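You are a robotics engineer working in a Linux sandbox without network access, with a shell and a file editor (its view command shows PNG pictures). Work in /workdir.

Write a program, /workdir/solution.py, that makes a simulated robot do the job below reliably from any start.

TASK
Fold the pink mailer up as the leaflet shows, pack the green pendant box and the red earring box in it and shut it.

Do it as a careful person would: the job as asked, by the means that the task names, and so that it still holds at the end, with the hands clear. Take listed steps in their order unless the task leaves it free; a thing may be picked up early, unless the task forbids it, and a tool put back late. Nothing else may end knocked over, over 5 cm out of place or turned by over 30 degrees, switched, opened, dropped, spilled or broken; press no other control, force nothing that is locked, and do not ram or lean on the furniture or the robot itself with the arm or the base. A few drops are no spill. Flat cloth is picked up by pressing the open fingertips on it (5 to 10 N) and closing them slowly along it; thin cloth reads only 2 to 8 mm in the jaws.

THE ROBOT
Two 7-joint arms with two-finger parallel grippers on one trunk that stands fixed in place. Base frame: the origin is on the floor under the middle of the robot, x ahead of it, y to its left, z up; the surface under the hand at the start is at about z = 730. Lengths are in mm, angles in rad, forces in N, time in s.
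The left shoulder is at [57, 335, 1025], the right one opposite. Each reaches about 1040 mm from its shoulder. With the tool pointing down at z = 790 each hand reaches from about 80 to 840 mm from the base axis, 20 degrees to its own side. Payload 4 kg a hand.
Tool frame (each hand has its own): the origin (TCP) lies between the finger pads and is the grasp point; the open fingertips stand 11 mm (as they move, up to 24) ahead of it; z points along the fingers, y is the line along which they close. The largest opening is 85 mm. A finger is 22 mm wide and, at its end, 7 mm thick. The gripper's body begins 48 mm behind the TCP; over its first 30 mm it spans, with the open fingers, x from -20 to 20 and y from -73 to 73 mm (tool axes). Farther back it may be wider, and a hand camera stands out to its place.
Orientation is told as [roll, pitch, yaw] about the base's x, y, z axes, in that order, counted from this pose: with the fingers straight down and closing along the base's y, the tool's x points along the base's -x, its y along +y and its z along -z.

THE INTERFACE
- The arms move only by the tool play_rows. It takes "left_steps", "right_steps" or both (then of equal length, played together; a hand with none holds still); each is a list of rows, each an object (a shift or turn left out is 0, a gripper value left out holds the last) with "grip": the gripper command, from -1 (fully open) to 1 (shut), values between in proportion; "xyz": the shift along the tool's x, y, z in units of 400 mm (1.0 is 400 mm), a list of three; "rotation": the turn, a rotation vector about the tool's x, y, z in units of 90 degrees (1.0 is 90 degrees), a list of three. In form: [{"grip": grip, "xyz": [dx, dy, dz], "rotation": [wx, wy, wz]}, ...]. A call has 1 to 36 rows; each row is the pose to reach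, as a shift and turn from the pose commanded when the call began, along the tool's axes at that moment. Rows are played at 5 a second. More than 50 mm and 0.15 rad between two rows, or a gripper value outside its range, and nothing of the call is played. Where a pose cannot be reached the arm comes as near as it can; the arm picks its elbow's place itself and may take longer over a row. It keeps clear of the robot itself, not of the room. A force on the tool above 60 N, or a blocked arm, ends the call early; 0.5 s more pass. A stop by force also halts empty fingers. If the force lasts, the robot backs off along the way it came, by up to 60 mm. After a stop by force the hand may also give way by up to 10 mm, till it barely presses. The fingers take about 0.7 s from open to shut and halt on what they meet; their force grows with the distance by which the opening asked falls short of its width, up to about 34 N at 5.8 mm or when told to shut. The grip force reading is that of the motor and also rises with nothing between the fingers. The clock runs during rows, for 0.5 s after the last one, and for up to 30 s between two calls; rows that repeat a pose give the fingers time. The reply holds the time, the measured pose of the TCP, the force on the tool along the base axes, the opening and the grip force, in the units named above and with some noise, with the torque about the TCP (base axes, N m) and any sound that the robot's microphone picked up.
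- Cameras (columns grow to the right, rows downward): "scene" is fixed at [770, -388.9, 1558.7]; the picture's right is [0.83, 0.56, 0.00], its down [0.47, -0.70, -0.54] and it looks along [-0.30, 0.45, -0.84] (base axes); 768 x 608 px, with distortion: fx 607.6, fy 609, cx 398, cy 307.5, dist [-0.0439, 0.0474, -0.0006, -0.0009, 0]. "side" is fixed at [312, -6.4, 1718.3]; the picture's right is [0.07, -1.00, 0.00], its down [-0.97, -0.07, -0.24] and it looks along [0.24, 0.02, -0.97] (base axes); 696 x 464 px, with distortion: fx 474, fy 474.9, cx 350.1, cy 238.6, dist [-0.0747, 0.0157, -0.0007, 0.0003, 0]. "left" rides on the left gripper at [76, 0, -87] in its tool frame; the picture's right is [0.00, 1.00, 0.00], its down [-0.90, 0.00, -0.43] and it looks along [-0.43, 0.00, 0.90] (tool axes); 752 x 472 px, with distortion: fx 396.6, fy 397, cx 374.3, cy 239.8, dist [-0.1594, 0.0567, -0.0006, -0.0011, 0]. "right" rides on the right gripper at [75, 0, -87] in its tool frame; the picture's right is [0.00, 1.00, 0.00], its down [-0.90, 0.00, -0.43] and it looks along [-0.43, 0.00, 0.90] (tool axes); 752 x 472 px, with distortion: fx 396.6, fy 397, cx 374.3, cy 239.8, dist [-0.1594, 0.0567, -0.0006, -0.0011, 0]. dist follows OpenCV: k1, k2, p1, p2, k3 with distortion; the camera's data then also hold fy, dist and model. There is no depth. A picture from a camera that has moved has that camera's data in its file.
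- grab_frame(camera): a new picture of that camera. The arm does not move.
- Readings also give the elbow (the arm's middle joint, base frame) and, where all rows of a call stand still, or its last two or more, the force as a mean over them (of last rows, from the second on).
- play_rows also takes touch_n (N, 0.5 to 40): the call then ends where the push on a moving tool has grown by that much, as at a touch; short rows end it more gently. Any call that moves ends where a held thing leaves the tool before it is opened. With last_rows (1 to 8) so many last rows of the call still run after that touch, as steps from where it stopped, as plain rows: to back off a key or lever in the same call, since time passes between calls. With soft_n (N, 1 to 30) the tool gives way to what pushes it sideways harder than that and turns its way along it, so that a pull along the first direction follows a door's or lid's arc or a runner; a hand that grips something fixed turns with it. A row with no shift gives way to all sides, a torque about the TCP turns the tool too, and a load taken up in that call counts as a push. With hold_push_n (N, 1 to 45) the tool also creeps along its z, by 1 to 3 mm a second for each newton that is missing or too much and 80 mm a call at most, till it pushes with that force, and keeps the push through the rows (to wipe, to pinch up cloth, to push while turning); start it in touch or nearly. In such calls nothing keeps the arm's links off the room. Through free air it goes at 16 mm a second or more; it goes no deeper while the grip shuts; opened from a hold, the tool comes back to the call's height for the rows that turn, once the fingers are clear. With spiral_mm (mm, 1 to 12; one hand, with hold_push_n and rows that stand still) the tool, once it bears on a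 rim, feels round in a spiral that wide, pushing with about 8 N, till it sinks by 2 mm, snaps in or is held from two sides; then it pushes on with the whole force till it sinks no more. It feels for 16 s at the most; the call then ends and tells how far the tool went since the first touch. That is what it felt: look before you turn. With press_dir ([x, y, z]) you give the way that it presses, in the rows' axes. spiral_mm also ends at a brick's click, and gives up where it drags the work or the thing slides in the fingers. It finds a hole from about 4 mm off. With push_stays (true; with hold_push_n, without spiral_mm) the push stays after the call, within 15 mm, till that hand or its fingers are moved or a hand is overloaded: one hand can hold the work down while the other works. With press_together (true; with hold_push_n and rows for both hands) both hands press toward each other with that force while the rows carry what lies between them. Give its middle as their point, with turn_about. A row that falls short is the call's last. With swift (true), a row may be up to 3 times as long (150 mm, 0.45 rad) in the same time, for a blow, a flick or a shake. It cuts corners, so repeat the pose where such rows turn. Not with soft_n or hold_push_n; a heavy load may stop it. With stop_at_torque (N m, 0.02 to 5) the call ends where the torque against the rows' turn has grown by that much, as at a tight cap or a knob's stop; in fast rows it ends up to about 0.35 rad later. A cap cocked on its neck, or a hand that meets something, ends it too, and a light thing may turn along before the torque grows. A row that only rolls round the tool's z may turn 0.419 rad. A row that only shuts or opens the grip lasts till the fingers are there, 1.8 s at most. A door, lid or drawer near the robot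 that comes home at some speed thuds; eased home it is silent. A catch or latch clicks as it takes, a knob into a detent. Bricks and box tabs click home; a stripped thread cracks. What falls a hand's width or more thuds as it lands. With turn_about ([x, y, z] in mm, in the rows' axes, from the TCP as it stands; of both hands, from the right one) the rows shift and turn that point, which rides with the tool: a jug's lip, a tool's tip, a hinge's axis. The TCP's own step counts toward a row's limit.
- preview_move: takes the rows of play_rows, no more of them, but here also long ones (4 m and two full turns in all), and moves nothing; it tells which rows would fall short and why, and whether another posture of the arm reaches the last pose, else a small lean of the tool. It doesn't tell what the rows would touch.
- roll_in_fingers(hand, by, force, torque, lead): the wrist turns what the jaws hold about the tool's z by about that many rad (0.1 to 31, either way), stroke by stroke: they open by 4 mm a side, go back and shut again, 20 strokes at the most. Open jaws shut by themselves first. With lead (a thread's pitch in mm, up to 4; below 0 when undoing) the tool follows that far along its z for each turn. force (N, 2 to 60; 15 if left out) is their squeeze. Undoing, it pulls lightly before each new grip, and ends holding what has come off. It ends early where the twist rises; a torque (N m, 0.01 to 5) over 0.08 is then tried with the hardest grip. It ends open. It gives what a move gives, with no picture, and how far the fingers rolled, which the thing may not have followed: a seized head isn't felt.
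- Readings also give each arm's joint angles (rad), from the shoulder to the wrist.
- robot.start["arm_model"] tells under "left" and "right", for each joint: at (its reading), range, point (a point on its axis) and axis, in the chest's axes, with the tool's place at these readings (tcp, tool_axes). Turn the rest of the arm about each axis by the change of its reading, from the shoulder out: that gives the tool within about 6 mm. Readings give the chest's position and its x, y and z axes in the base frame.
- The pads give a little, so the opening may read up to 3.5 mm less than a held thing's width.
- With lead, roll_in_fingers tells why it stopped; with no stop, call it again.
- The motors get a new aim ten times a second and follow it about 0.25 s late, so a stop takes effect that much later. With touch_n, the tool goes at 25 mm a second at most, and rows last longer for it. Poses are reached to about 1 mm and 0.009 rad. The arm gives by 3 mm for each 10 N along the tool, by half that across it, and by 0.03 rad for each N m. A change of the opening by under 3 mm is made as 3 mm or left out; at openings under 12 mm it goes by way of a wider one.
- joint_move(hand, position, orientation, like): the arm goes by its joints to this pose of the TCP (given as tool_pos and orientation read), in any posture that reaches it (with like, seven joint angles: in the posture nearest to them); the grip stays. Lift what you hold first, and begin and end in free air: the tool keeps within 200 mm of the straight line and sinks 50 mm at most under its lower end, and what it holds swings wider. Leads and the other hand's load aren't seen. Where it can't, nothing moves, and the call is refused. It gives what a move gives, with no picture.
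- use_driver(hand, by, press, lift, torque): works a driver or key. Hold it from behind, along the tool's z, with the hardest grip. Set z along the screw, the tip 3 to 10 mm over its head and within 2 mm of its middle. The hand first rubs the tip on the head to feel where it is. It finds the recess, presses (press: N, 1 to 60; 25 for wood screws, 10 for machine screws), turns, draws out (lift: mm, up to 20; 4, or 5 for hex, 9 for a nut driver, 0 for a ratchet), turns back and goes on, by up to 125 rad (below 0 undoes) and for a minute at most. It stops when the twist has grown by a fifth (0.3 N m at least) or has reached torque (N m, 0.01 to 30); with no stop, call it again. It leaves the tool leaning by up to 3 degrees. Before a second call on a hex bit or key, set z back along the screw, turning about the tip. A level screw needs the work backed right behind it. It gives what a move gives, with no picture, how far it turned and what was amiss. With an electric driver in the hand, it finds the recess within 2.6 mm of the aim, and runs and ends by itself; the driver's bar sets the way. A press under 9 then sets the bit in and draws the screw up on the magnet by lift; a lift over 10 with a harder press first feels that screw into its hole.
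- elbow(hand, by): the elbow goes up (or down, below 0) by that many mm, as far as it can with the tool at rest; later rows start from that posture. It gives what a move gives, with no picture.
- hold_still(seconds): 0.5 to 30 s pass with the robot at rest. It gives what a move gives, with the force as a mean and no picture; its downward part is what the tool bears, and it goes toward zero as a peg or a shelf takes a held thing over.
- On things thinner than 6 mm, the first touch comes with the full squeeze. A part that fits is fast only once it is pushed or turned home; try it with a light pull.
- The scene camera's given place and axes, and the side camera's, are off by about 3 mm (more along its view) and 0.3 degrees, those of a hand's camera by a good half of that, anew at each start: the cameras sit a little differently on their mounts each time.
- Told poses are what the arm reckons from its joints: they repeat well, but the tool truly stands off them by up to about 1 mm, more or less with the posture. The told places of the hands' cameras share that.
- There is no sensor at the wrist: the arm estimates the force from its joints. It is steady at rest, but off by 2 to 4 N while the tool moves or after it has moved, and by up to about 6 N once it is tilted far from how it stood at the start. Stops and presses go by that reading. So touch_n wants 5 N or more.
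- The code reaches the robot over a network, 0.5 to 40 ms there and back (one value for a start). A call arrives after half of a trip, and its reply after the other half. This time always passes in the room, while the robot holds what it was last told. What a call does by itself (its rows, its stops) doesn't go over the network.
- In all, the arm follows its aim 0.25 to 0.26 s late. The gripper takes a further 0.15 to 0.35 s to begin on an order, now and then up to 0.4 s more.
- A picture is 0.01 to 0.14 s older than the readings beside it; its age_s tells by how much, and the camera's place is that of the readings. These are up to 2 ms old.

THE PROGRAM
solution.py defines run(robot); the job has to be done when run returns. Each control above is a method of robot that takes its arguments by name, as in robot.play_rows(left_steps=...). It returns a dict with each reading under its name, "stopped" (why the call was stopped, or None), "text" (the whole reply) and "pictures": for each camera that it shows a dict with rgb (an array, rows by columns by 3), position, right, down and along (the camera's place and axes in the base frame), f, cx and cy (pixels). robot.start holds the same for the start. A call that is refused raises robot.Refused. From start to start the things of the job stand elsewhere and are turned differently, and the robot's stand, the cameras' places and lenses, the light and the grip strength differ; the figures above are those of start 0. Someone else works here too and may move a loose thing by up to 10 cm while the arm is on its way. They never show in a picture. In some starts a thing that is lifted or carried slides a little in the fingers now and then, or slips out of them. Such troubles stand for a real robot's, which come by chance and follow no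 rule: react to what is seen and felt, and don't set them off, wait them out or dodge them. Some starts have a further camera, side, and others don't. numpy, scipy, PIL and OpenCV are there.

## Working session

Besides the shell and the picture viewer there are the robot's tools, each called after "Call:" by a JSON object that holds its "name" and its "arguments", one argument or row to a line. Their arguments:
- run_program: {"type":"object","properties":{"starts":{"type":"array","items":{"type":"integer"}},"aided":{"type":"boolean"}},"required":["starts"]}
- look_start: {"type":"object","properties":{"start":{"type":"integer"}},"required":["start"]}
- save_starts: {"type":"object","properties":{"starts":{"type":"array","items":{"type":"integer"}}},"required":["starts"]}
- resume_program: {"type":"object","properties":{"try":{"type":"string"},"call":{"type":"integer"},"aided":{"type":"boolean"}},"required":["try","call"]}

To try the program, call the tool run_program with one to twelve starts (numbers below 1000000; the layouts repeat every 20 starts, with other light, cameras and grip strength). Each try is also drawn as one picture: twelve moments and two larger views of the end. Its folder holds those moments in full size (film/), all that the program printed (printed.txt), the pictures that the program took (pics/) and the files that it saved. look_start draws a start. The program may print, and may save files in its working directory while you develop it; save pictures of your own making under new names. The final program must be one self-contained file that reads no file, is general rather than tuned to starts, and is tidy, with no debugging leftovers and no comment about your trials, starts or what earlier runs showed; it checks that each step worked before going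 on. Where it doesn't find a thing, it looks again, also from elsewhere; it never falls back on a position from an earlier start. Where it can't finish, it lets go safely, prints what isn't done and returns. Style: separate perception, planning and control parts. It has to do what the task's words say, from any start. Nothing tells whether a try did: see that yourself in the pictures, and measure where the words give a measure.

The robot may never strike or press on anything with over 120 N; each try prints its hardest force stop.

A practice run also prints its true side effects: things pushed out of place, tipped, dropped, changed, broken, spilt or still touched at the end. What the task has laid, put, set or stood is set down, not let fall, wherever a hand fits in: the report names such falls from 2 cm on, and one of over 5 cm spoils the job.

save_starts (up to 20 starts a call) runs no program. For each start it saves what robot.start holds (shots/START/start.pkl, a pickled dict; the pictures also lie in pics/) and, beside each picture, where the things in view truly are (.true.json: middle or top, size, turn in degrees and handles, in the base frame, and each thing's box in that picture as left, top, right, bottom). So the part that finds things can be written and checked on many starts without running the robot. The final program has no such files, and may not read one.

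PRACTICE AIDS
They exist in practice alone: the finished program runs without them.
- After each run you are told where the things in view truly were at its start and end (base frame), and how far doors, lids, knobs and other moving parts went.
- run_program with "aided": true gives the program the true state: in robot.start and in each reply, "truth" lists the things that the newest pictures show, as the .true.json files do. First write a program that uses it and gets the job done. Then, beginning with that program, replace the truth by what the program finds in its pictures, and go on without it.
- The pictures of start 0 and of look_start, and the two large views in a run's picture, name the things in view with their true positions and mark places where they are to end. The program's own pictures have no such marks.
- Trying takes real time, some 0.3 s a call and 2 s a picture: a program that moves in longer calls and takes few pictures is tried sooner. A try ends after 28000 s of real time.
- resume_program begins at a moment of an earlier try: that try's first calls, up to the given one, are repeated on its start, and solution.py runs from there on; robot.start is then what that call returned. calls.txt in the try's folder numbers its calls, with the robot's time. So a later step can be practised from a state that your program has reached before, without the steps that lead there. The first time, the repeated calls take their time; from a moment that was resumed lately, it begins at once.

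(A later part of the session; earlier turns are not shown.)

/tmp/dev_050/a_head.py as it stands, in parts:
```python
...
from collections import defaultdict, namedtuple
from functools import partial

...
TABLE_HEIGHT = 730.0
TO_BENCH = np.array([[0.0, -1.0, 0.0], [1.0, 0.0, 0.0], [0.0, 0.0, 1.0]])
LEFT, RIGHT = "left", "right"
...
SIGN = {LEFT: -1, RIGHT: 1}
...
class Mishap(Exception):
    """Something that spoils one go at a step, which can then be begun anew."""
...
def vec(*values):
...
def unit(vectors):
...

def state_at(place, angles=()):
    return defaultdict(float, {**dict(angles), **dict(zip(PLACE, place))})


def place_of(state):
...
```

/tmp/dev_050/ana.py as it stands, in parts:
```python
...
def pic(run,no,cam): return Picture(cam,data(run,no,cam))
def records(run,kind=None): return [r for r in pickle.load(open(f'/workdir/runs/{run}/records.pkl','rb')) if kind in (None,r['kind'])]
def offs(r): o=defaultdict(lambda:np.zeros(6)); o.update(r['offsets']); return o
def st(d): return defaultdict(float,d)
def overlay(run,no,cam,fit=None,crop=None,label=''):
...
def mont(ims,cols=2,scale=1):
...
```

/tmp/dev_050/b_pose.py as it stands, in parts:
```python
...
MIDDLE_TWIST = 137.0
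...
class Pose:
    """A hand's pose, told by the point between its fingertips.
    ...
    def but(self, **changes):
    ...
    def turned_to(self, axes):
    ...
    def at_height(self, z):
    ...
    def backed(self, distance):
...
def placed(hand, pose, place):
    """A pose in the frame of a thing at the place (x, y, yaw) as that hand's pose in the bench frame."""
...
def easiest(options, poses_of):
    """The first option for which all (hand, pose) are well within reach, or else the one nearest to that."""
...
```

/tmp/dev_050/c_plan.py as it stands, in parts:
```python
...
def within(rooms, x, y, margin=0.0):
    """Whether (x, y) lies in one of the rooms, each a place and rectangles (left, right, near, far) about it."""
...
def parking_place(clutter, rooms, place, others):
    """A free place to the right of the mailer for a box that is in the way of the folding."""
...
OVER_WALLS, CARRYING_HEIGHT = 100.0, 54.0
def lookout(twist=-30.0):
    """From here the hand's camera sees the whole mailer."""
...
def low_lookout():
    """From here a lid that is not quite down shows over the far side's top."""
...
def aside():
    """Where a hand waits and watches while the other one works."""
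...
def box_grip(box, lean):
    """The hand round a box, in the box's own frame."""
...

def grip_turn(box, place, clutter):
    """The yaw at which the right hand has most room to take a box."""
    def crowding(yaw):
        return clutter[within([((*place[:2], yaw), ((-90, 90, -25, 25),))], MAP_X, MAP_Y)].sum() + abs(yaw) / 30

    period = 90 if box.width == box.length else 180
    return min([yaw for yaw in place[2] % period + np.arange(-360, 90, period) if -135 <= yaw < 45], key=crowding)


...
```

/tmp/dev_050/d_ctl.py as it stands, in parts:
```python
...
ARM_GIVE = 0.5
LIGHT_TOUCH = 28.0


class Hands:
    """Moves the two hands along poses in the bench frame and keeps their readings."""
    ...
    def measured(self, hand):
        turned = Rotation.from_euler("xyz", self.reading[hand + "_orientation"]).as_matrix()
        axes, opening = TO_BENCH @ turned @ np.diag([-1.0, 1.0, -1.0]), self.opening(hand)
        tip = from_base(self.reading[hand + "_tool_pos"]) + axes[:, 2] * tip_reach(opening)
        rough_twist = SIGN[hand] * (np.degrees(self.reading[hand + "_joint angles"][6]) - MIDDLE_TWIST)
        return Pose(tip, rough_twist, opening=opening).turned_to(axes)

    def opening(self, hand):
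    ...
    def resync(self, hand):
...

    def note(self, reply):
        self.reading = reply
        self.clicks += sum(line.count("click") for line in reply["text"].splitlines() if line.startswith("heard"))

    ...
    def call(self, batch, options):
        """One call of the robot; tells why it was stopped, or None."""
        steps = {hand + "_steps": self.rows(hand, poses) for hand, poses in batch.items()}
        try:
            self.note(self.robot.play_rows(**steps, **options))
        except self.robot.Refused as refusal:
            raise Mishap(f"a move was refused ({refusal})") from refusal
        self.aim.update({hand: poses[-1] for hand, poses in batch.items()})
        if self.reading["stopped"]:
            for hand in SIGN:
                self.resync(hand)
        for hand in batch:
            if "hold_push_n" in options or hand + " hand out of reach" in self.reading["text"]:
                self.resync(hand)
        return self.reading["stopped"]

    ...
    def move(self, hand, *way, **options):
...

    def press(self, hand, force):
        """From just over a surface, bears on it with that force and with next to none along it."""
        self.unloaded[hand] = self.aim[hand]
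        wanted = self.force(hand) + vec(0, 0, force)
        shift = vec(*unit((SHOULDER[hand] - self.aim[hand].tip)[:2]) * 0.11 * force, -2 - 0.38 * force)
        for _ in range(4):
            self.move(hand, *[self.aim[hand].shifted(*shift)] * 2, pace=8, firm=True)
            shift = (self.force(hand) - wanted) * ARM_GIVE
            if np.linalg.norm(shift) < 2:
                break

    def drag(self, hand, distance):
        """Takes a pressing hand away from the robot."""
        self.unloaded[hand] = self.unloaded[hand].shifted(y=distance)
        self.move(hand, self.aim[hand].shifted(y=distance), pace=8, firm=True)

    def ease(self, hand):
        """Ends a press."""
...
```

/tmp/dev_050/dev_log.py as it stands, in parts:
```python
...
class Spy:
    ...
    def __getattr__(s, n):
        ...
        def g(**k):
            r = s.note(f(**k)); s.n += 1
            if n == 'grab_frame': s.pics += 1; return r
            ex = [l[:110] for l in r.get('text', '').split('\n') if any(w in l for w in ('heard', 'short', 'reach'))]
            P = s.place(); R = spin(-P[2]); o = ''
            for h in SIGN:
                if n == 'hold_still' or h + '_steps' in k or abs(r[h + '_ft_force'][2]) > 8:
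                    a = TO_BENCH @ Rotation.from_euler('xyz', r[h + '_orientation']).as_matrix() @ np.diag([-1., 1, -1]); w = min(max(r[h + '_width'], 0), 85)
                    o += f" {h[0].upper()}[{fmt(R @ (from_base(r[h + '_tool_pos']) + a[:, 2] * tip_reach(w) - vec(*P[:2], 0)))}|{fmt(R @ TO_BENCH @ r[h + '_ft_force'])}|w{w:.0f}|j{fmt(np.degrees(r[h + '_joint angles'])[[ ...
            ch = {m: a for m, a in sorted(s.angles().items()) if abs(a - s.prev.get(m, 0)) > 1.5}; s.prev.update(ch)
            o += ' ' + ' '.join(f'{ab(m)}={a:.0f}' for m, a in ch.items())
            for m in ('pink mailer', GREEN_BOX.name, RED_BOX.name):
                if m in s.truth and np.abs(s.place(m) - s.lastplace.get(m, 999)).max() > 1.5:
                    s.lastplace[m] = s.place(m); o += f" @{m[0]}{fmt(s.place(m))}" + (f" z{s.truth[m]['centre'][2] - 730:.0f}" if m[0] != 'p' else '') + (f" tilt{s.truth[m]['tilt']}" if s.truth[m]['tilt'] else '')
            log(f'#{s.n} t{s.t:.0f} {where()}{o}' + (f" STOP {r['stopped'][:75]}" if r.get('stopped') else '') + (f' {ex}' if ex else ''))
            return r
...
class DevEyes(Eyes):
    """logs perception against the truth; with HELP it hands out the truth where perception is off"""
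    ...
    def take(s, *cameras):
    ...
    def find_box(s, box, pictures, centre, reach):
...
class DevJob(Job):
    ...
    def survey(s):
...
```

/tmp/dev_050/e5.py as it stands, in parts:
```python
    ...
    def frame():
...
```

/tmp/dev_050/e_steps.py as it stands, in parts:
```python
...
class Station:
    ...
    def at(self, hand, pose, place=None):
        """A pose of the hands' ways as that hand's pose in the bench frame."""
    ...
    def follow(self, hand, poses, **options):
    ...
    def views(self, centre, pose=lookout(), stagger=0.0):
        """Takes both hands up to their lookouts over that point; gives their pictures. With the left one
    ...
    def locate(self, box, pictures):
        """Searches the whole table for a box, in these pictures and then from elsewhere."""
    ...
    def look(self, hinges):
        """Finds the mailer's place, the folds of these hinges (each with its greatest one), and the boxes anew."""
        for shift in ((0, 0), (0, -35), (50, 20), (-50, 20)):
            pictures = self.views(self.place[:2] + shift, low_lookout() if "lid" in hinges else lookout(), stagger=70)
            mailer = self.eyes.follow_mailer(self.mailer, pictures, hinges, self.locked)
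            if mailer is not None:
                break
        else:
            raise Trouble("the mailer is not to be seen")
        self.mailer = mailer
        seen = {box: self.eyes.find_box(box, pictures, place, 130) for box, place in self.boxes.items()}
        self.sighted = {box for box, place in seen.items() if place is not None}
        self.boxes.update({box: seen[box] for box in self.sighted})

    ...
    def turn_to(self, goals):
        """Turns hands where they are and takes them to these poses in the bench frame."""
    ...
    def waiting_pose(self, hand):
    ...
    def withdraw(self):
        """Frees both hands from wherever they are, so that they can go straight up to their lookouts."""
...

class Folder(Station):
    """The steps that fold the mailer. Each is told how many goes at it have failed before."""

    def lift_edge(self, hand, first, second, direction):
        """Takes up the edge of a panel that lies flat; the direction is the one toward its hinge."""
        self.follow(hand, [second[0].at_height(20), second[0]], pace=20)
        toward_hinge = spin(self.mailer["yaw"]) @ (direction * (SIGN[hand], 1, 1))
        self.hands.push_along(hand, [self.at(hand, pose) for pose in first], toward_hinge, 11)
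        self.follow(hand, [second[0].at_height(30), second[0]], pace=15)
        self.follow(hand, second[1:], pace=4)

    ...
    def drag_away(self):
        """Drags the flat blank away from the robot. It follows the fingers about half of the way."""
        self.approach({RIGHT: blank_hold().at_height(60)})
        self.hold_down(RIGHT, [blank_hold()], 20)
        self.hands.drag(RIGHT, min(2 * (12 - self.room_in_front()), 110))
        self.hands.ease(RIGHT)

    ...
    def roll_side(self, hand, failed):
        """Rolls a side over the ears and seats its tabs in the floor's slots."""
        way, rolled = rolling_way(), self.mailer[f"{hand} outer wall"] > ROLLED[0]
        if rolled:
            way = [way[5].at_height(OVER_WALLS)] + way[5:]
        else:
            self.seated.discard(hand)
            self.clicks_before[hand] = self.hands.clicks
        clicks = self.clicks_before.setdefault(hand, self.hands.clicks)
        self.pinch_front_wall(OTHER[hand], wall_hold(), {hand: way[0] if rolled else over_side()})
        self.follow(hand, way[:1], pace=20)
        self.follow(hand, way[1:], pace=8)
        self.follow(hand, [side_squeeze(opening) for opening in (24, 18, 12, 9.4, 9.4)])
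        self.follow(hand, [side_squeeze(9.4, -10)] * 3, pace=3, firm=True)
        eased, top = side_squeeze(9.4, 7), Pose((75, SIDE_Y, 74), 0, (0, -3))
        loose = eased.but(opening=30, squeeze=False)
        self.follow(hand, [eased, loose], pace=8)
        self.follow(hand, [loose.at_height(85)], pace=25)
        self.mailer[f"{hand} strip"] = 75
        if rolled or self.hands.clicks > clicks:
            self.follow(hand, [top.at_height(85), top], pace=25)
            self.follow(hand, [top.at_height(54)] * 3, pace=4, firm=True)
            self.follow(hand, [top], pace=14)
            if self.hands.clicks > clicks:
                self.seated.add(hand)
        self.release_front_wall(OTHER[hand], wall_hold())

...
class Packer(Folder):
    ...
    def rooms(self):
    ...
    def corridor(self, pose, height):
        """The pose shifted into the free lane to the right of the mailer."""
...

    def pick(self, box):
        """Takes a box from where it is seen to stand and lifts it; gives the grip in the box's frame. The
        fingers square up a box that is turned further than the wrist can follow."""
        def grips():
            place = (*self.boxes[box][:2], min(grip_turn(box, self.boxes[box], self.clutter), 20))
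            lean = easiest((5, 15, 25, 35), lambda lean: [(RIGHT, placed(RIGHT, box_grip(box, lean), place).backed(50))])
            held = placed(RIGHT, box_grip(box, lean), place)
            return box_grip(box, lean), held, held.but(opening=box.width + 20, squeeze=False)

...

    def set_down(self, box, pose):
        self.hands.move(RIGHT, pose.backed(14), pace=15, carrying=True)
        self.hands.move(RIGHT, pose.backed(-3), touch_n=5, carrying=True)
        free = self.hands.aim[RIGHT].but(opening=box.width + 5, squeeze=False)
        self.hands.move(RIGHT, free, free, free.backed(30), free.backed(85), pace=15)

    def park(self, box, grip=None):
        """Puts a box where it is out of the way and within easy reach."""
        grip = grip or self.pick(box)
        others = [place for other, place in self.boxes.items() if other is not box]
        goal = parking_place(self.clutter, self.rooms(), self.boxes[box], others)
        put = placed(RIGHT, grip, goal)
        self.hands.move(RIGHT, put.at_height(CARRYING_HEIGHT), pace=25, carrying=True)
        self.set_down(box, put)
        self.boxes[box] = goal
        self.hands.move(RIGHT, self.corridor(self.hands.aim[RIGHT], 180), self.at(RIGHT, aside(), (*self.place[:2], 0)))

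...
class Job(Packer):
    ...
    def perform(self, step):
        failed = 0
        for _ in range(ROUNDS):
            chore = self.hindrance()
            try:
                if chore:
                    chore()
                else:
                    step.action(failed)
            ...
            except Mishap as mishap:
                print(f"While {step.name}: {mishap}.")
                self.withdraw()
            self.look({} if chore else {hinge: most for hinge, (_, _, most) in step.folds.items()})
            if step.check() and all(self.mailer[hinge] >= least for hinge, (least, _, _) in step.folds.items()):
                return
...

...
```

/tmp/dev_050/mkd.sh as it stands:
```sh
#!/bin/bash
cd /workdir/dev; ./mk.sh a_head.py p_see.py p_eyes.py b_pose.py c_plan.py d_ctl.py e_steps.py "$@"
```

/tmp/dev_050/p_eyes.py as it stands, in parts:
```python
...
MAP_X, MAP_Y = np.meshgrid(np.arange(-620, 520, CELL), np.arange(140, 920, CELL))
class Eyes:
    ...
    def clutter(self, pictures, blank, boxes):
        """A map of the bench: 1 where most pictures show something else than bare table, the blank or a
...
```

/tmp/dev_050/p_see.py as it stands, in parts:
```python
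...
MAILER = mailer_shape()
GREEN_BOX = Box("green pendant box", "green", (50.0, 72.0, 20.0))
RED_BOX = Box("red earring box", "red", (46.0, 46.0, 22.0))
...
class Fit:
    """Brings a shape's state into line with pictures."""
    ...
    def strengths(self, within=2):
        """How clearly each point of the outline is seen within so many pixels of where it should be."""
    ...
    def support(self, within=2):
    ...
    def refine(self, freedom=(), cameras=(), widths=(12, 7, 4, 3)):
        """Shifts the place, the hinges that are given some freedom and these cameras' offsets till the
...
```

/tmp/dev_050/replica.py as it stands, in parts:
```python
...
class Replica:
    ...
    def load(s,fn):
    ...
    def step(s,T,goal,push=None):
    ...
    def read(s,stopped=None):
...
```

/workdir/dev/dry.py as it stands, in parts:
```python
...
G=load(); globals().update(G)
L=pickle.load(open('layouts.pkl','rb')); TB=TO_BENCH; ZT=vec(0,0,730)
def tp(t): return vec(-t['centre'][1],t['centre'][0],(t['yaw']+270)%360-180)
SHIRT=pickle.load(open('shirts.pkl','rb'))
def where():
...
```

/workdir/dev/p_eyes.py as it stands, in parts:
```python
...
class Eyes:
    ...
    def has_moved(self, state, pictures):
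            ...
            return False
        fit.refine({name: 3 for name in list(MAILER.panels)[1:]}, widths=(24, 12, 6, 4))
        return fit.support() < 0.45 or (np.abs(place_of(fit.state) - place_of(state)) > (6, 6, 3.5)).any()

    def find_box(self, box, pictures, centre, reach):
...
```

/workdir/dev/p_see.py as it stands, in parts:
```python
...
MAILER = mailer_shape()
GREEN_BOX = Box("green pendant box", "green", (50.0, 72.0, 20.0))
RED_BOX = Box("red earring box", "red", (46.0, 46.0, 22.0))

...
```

View /workdir/view/z.png

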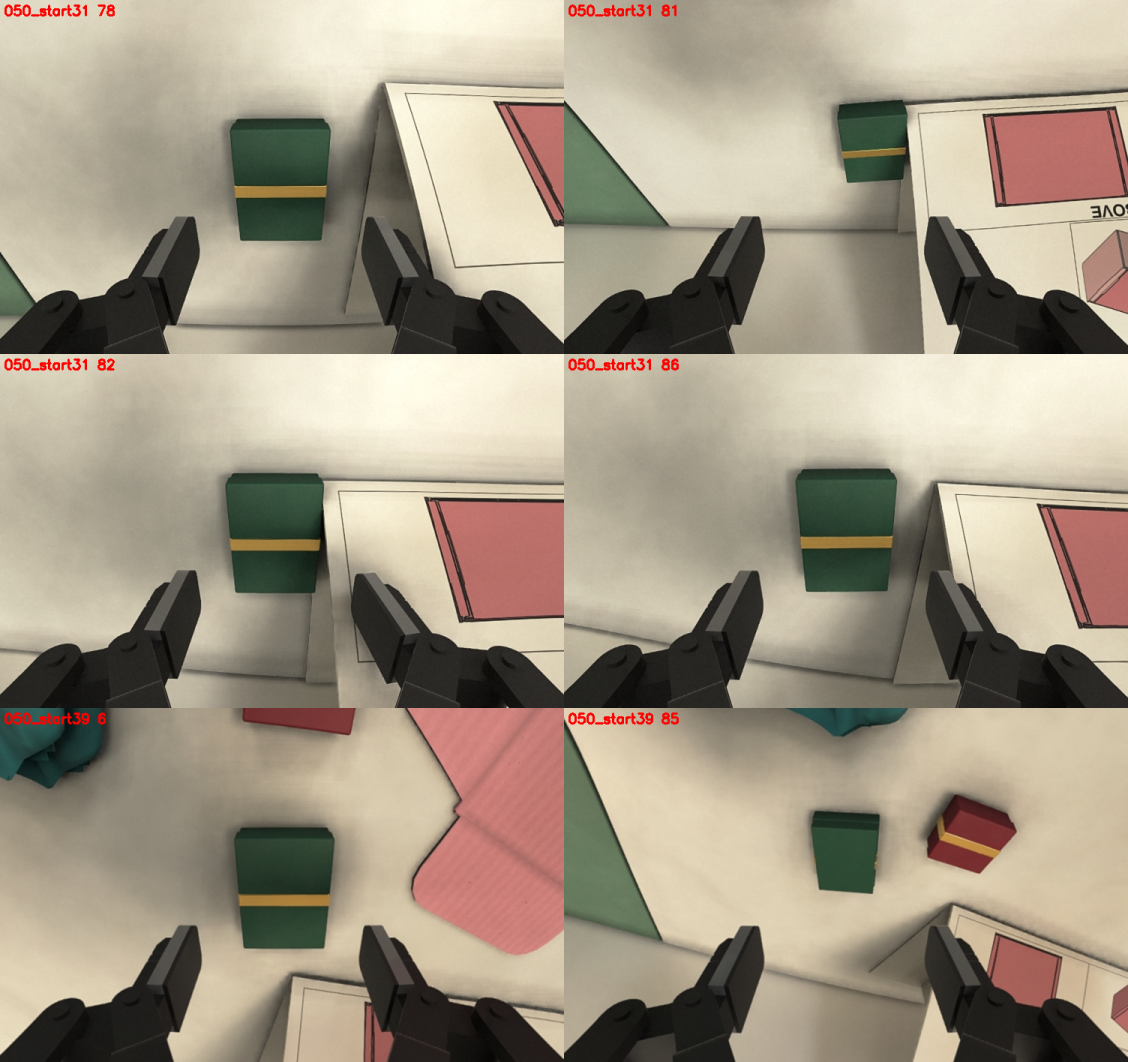

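```bash
cd /workdir/dev; python3 - <<'E'
from ana import *
import pickle
SH=pickle.load(open('shirts.pkl','rb')); L=pickle.load(open('layouts.pkl','rb'))
ims=[]
for s in (21,23,24,25,26,29,30,31,33,39):
    c,A,B,_=pickle.load(open(f'/workdir/runs/050_start{s}/survey.pkl','rb')); im=cv2.cvtColor(cv2.resize((255-c[::-1]*255.).astype(np.uint8),None,fx=2,fy=2,interpolation=0),cv2.COLOR_GRAY2BGR)
    px=lambda x,y:(int((x+620)/3),int((920-y)/3)); sx,sy=SH[s%20]
    cv2.rectangle(im,px(sx-553,sy+246),px(sx-133,sy+246+192),(255,0,0),1); cv2.rectangle(im,px(sx-88,sy-85),px(sx+88,sy+85),(200,200,0),1)
    for n,col in(('green pendant box',(0,160,0)),('red earring box',(0,0,255))): t=L[s%20][n]['centre']; cv2.circle(im,px(-t[1],t[0]),9,col,2)
    cv2.circle(im,px(*B[:2]),4,(255,0,255),-1); cv2.putText(im,str(s),(5,20),0,.6,(0,0,255),2); ims.append(im)
mont(ims,4,.85)
print([(i,int(L[i]['green pendant box']['centre'][0]-SH[i][1]-246),int(-L[i]['green pendant box']['centre'][1]-SH[i][0]+133)) for i in range(20)])
E
```

```text
written
[(0, -84, 10), (1, -70, 15), (2, -78, 15), (3, -97, -32), (4, -113, -19), (5, -88, -21), (6, -71, 1), (7, -112, -25), (8, -88, -14), (9, -93, -23), (10, -84, 16), (11, -76, -20), (12, -79, 22), (13, -92, -24), (14, -91, -18), (15, -78, -18), (16, -84, 28), (17, -78, -29), (18, -67, 6), (19, -116, -44)]
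```

View /workdir/view/z.png

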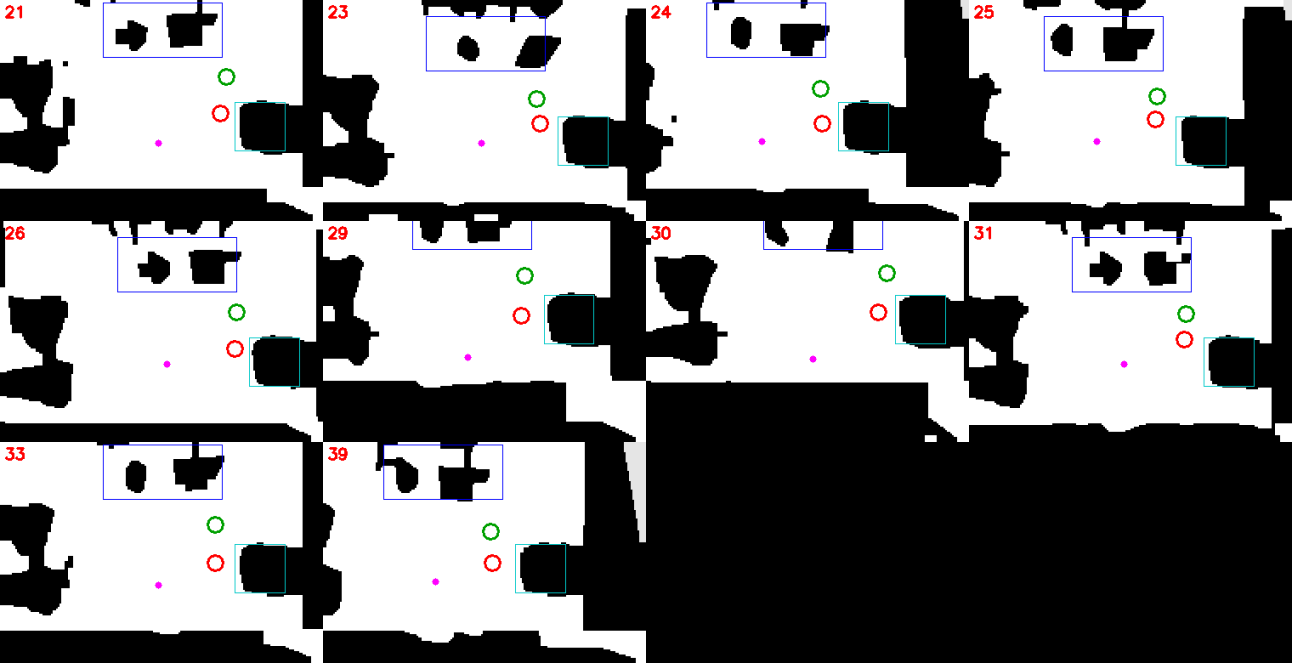

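```bash
cd /workdir/dev; sed -n 264,285p ../runs/050_start39/log.txt | sed 's/|j[-0-9,]*\]/]/g' | cut -c1-120; python3 - <<'E'
from ana import *
run='050_start39'
r=[r for r in records(run,'moved') if 265<r['n']<272][0]
P=[pic(run,*p) for p in r['pics']]; s=st(r['state'])
f=Fit(MAILER,s,P,offs(r)); print(f.support(),len(f.strengths())); f.refine({name: 3 for name in list(MAILER.panels)[1:]}, widths=(24, 12, 6, 4)); print(f.support(),place_of(f.state)-place_of(s))
mont([overlay(run,*p,fit=ff) for ff in (Fit(MAILER,s,P,offs(r)),f) for p in r['pics']],2,.7)
E
```

```text
  LOOK err 37.9,50.8,21.6 sup 0.94 RO=87/-0 RI=93/0 front=90/0 back=90/-0 LFE=90/-0 LBE=90/0 LO=90/-0 LS=93/0 LI=86/0 RF
  BOX gre 101.3,43.9,9.9
  BOX red 15.0,98.3,-0.5
===== packing the green pendant box
#267 t534 slide_back:1233/turn_to L[14,-8,114|-0,-1,0|w60] R[247,140,270|-2,-1,3|w85] 
  CONFIRM True err 37.9,50.8,21.6 n182 m0.95
#270 t535 withdraw:1148/back_out L[15,-8,116|1,0,1|w60] 
#271 t537 withdraw:1148/back_out L[15,-9,185|-1,0,0|w60] 
#272 t538 withdraw:1148/back_out R[248,140,269|-2,-1,3|w85] 
#273 t539 withdraw:1148/back_out R[248,140,269|-2,-1,3|w85] 
#274 t542 look:1107/views L[-68,-72,293|1,-1,0|w85] R[145,84,292|2,-2,1|w85] 
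  LOOK err 38.8,51.3,21.9 sup 0.96 front=90/0 back=90/-0 LFE=90/-0 LBE=90/0 LO=90/-0 LS=93/0 LI=86/0 RFE=90/0 RBE=90/0 R
  BOX gre 101.8,44.5,9.8
  BOX red 15.1,98.8,-1.2
#277 t545 slide_back:1233/turn_to L[15,-9,114|1,-1,0|w60] R[247,140,270|-2,-2,-0|w85] 
  CONFIRM False err 38.8,51.3,21.9 n192 m0.95
#280 t549 slide_back:1233/pinch_front_wall L[12,0,35|-1,-1,-1|w3] 
  CONFIRM False err 38.8,51.3,21.9 n168 m0.96
#283 t551 slide_back:1234/slide L[7,15,35|-1,-1,-0|w3] 
#284 t553 slide_back:1235/release_front_wall L[8,9,100|-1,-1,-0|w60] 
#285 t556 look:1107/views L[-71,-56,292|-0,-1,1|w85] R[142,100,292|-0,-1,2|w85] 
  LOOK err 40.2,60.2,20.6 sup 0.96 front=90/0 back=90/-0 LFE=90/-0 LBE=90/0 LO=90/-0 LS=93/0 LI=86/0 RFE=90/0 RBE=90/0 R
0.8859251 182
0.86812496 [-0.17261972  6.85179717  0.10753251]
written
```

View /workdir/view/z.png

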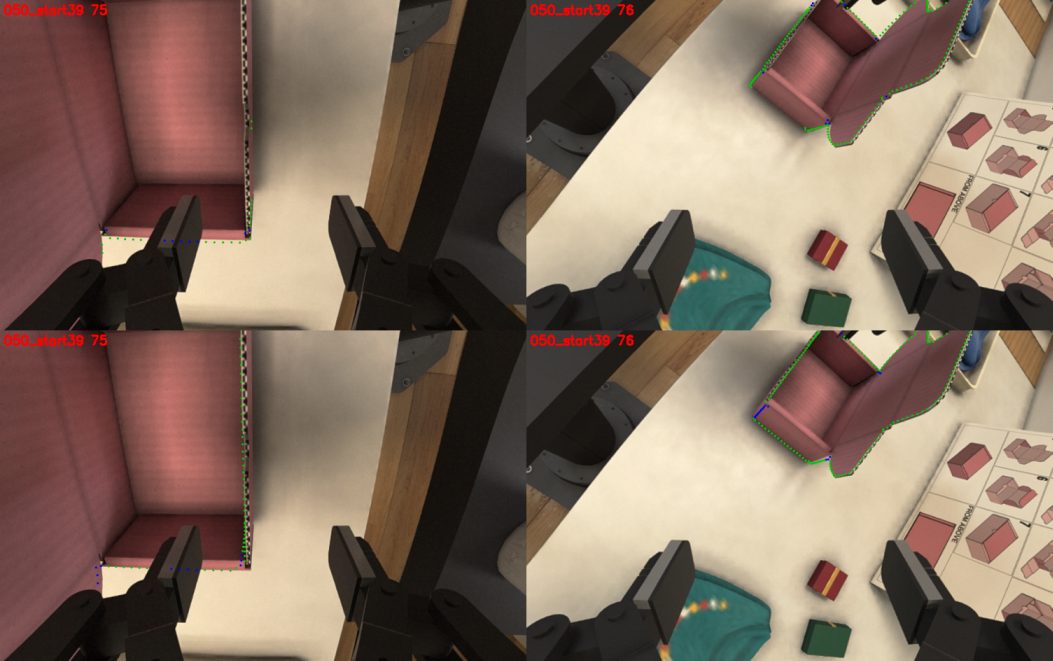

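```bash
cd /workdir/dev; python3 - <<'E'
import re
def sub(f,a,b,n=1):
    s=open(f).read(); assert s.count(a)>=1,(f,a[:60]); assert n==0 or s.count(a)==n,(f,a[:60],s.count(a)); open(f,'w').write(s.replace(a,b))
# perception
sub('p_eyes.py','''        fit.refine({name: 3 for name in list(MAILER.panels)[1:]}, widths=(24, 12, 6, 4))
        return fit.support() < 0.45 or (np.abs(place_of(fit.state) - place_of(state)) > (6, 6, 3.5)).any()
''','''        before = fit.support()
        after = fit.refine({name: 3 for name in list(MAILER.panels)[1:]}, widths=(24, 12, 6, 4)).support()
        shifted = (np.abs(place_of(fit.state) - place_of(state)) > (6, 6, 3.5)).any()
        return max(before, after) < 0.45 or shifted and after > before
''')
# control
sub('d_ctl.py','''LIGHT_TOUCH = 28.0
''','''LIGHT_TOUCH = 28.0
USUAL_POSTURE = vec(-55, 45, -105, 110, 28, 62, 90)
HALF_TURN = np.diag([-1.0, 1.0, -1.0])
''')
sub('d_ctl.py','''TO_BENCH @ turned @ np.diag([-1.0, 1.0, -1.0]), self.opening(hand)''','''TO_BENCH @ turned @ HALF_TURN, self.opening(hand)''')
sub('d_ctl.py','''        rough_twist = SIGN[hand] * (np.degrees(self.reading[hand + "_joint angles"][6]) - MIDDLE_TWIST)
        return Pose(tip, rough_twist, opening=opening).turned_to(axes)
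''','''        bend, roll = self.posture(hand)[5:]
        return Pose(tip, SIGN[hand] * (roll + 180 * (bend < 0) - MIDDLE_TWIST), opening=opening).turned_to(axes)

    def posture(self, hand):
        return np.degrees(self.reading[hand + "_joint angles"])
''')
sub('d_ctl.py','''    def note(self, reply):''','''    def unwind(self, hand):
        """If the arm's shoulder or wrist has turned over, where its joints soon come to their ends, takes
        the hand high up and the arm back into its usual posture."""
        if np.abs(self.posture(hand) - USUAL_POSTURE)[:6].max() < 70:
            return
        start, high = self.aim[hand], self.aim[hand].at_height(400)
        self.move(hand, high)
        orientation = Rotation.from_matrix(TO_BENCH.T @ high.axes @ HALF_TURN).as_euler("xyz")
        with suppress(self.robot.Refused):
            self.note(self.robot.joint_move(hand=hand, position=to_base(high.tcp).tolist(), orientation=orientation.tolist(),
                                            like=np.radians(USUAL_POSTURE).tolist()))
        self.move(hand, start)

    def note(self, reply):''')
sub('d_ctl.py','''        for hand in batch:
            if "hold_push_n" in options or hand + " hand out of reach" in self.reading["text"]:
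                self.resync(hand)
''','''        elif "hold_push_n" in options or "hand out of reach" in self.reading["text"]:
            for hand in batch:
                self.resync(hand)
''')
sub('d_ctl.py','''    def press(self, hand, force):''','''    def touches(self, hand, *way):
        """Goes slowly along the way; tells whether the hand was stopped by a touch."""
        self.move(hand, *way, touch_n=9)
        return bool(self.reading["stopped"])

    def press(self, hand, force):''')
sub('d_ctl.py','''    def drag(self, hand, distance):
        """Takes a pressing hand away from the robot."""
        self.unloaded[hand] = self.unloaded[hand].shifted(y=distance)
        self.move(hand, self.aim[hand].shifted(y=distance), pace=8, firm=True)
''','''    def drag(self, hand, x, y):
        """Takes a pressing hand along the table."""
        self.unloaded[hand] = self.unloaded[hand].shifted(x, y)
        self.move(hand, self.aim[hand].shifted(x, y), pace=8, firm=True)
''')
sub('a_head.py','''from functools import partial''','''from contextlib import suppress
from functools import partial''')
sub('a_head.py','''def state_at(''','''def to_base(point):
    return TO_BENCH.T @ (point + vec(0, 0, TABLE_HEIGHT))


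def state_at(''')
# planning
sub('c_plan.py','''def grip_turn(box, place, clutter):
    """The yaw at which the right hand has most room to take a box."""
    def crowding(yaw):
        return clutter[within([((*place[:2], yaw), ((-90, 90, -25, 25),))], MAP_X, MAP_Y)].sum() + abs(yaw) / 30

    period''','''def box_drag(box, place):
    """Shut fingers just over a box's top, leaning toward their shoulder."""
    return Pose((*place[:2], box.height + 8), 0, (15, -25))


def grip_turn(box, place, clutter, others):
    """The yaw at which the right hand has most room to take a box."""
    def crowding(yaw):
        return taken[within([((*place[:2], yaw), ((-90, 90, -25, 25),))], MAP_X, MAP_Y)].sum() + abs(yaw) / 30

    taken = clutter + within([(other, ((-25, 25, -25, 25),)) for other in others], MAP_X, MAP_Y)
    period''')
# steps
sub('e_steps.py','self.hands.drag(RIGHT, min(','self.hands.drag(RIGHT, 0, min(')
sub('e_steps.py','''            pictures = self.views(self.place[:2] + shift, low_lookout() if "lid" in hinges else lookout(), stagger=70)
''','''            try:
                pictures = self.views(self.place[:2] + shift, low_lookout() if "lid" in hinges else lookout(), stagger=70)
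            except Mishap as mishap:
                self.recover("looking", mishap)
                continue
''')
sub('e_steps.py','''

class Folder(Station):''','''
    def recover(self, doing, mishap):
        print(f"While {doing}: {mishap}.")
        self.withdraw()


class Folder(Station):''')
sub('e_steps.py','''            try:
                if chore:''','''            try:
                for hand in SIGN:
                    self.hands.unwind(hand)
                if chore:''')
sub('e_steps.py','''                print(f"While {step.name}: {mishap}.")
                self.withdraw()
''','''                self.recover(step.name, mishap)
''')
sub('e_steps.py','''            self.follow(hand, [top.at_height(54)] * 3, pace=4, firm=True)
            self.follow(hand, [top], pace=14)
''','''            for depth in (54, 49):
                heard = self.hands.clicks
                self.follow(hand, [top.at_height(depth)] * 3, pace=4, firm=True)
                self.follow(hand, [top], pace=14)
                if self.hands.clicks == heard:
                    break
''')
s=open('e_steps.py').read()
a=s.index('    def pick(self, box):'); b=s.index('    def set_down(')
s=s[:a]+'''    def others(self, box):
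        return [place for other, place in self.boxes.items() if other is not box]

    def grips(self, box):
        """The grip on a box in its own frame, and the same in the bench frame, shut and open. The fingers
        square up a box that is turned further than the wrist can follow."""
        place = (*self.boxes[box][:2], min(grip_turn(box, self.boxes[box], self.clutter, self.others(box)), 20))
        lean = easiest((5, 15, 25, 35), lambda lean: [(RIGHT, placed(RIGHT, box_grip(box, lean), place).backed(50))])
        held = placed(RIGHT, box_grip(box, lean), place)
        return box_grip(box, lean), held, held.but(opening=box.width + 20, squeeze=False)

    def box_lookout(self, box):
        return self.grips(box)[2].but(lean=(0, -25)).backed(130)

    def has_stayed(self, box):
        """Finds a box anew with the right hand's camera; tells whether it is where it was."""
        expected, seen = self.boxes[box], self.eyes.find_box(box, self.eyes.take(RIGHT), self.boxes[box], 130)
        if seen is None:
            self.withdraw()
            self.locate(box, self.views(self.place) + self.eyes.take(*self.eyes.fixed))
            raise Mishap(f"the {box.name} is not where it was")
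        self.boxes[box] = seen
        return np.linalg.norm((seen - expected)[:2]) < 8

    def pull_out(self, box):
        """Draws a box that leaves the fingers no room toward a free place, by a fingertip on its top."""
        place, top = self.boxes[box], box_drag(box, self.boxes[box])
        shift = 45 * unit((parking_place(self.clutter, self.rooms(), place - vec(0, 60, 0), self.others(box)) - place)[:2])
        self.hands.move(RIGHT, top.backed(90), top, pace=20)
        self.hands.press(RIGHT, 12)
        self.hands.drag(RIGHT, *shift)
        self.hands.ease(RIGHT)
        self.boxes[box] = place + vec(*shift, 0)
        self.hands.move(RIGHT, self.hands.aim[RIGHT].backed(90), self.box_lookout(box))

    def reach_round(self, box):
        """Lowers the open fingers round a box, with a last look from just over it."""
        touched = False
        for _ in range(6):
            self.hands.move(RIGHT, self.box_lookout(box))
            if self.has_stayed(box) and touched:
                self.pull_out(box)
                self.has_stayed(box)
            wide = self.grips(box)[2]
            self.hands.move(RIGHT, wide.backed(100))
            touched = self.hands.touches(RIGHT, wide.backed(28))
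            if not touched and self.has_stayed(box):
                wide = self.grips(box)[2]
                touched = self.hands.touches(RIGHT, wide.backed(24), wide)
                if not touched:
                    return
            self.hands.move(RIGHT, self.hands.aim[RIGHT].backed(60))
        raise Mishap(f"the fingers find no room round the {box.name}")

    def pick(self, box):
        """Takes a box from where it is seen to stand and lifts it; gives the grip in the box's frame."""
        self.turn_to({LEFT: self.waiting_pose(LEFT), RIGHT: self.at(RIGHT, aside(), (*self.place[:2], 0))})
        self.hands.move(RIGHT, self.corridor(self.box_lookout(box), 150))
        self.reach_round(box)
        grip, held, _ = self.grips(box)
        self.hands.move(RIGHT, held, held)
        if abs(self.hands.opening(RIGHT) - box.width) > 6:
            raise Mishap(f"the fingers missed the {box.name}")
        self.hands.move(RIGHT, held.at_height(CARRYING_HEIGHT), pace=20, carrying=True)
        return grip

'''+s[b:]
open('e_steps.py','w').write(s)
sub('e_steps.py','''        others = [place for other, place in self.boxes.items() if other is not box]
        goal = parking_place(self.clutter, self.rooms(), self.boxes[box], others)''','''        goal = parking_place(self.clutter, self.rooms(), self.boxes[box], self.others(box))''')
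sub('dev_log.py',"[[2, 6]])}]",")}]")
sub('dev_log.py',"if n == 'hold_still' or","if n in ('hold_still', 'joint_move') or")
E
cat > x2.py <<'E'


SH={11:(298,423),0:None}
def run(robot):
    spy = Spy(robot); job = DevJob(Hands(spy), DevEyes(spy)); H=job.hands
    job.survey()
    for h in SIGN: H.unwind(h)
    t=spy.truth['folded teal t-shirt']; box=GREEN_BOX
    import pickle; S=pickle.load(open('/workdir/dev/shirts.pkl','rb')); sx,sy=min(S if isinstance(S,list) else S.values(),key=lambda s:np.hypot(s[0]+t['centre'][1],s[1]-t['centre'][0]))
    job.turn_to({LEFT: job.waiting_pose(LEFT), RIGHT: job.at(RIGHT, aside(), (*job.place[:2], 0))})
    H.move(RIGHT, job.corridor(job.box_lookout(box),150), job.box_lookout(box)); job.has_stayed(box)
    for goal in (vec(sx-133+50,sy+246-40),vec(sx-133+32,sy+246+25)):
        p=job.boxes[box]; top=box_drag(box,p); H.move(RIGHT, top.backed(90), top, pace=20); H.press(RIGHT,12); H.drag(RIGHT,*(goal-p[:2])); H.ease(RIGHT)
        job.boxes[box]=vec(*goal,p[2]); H.move(RIGHT,H.aim[RIGHT].backed(90),job.box_lookout(box)); job.has_stayed(box); print('dragged',p.round(),goal,job.boxes[box].round())
    for box in (GREEN_BOX,RED_BOX):
        try: job.park(box); print('parked',job.boxes[box])
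        except Mishap as m: job.recover('x',m)
        job.look({})
E
./mkd.sh dev_log.py x2.py
```

```text
ok
```

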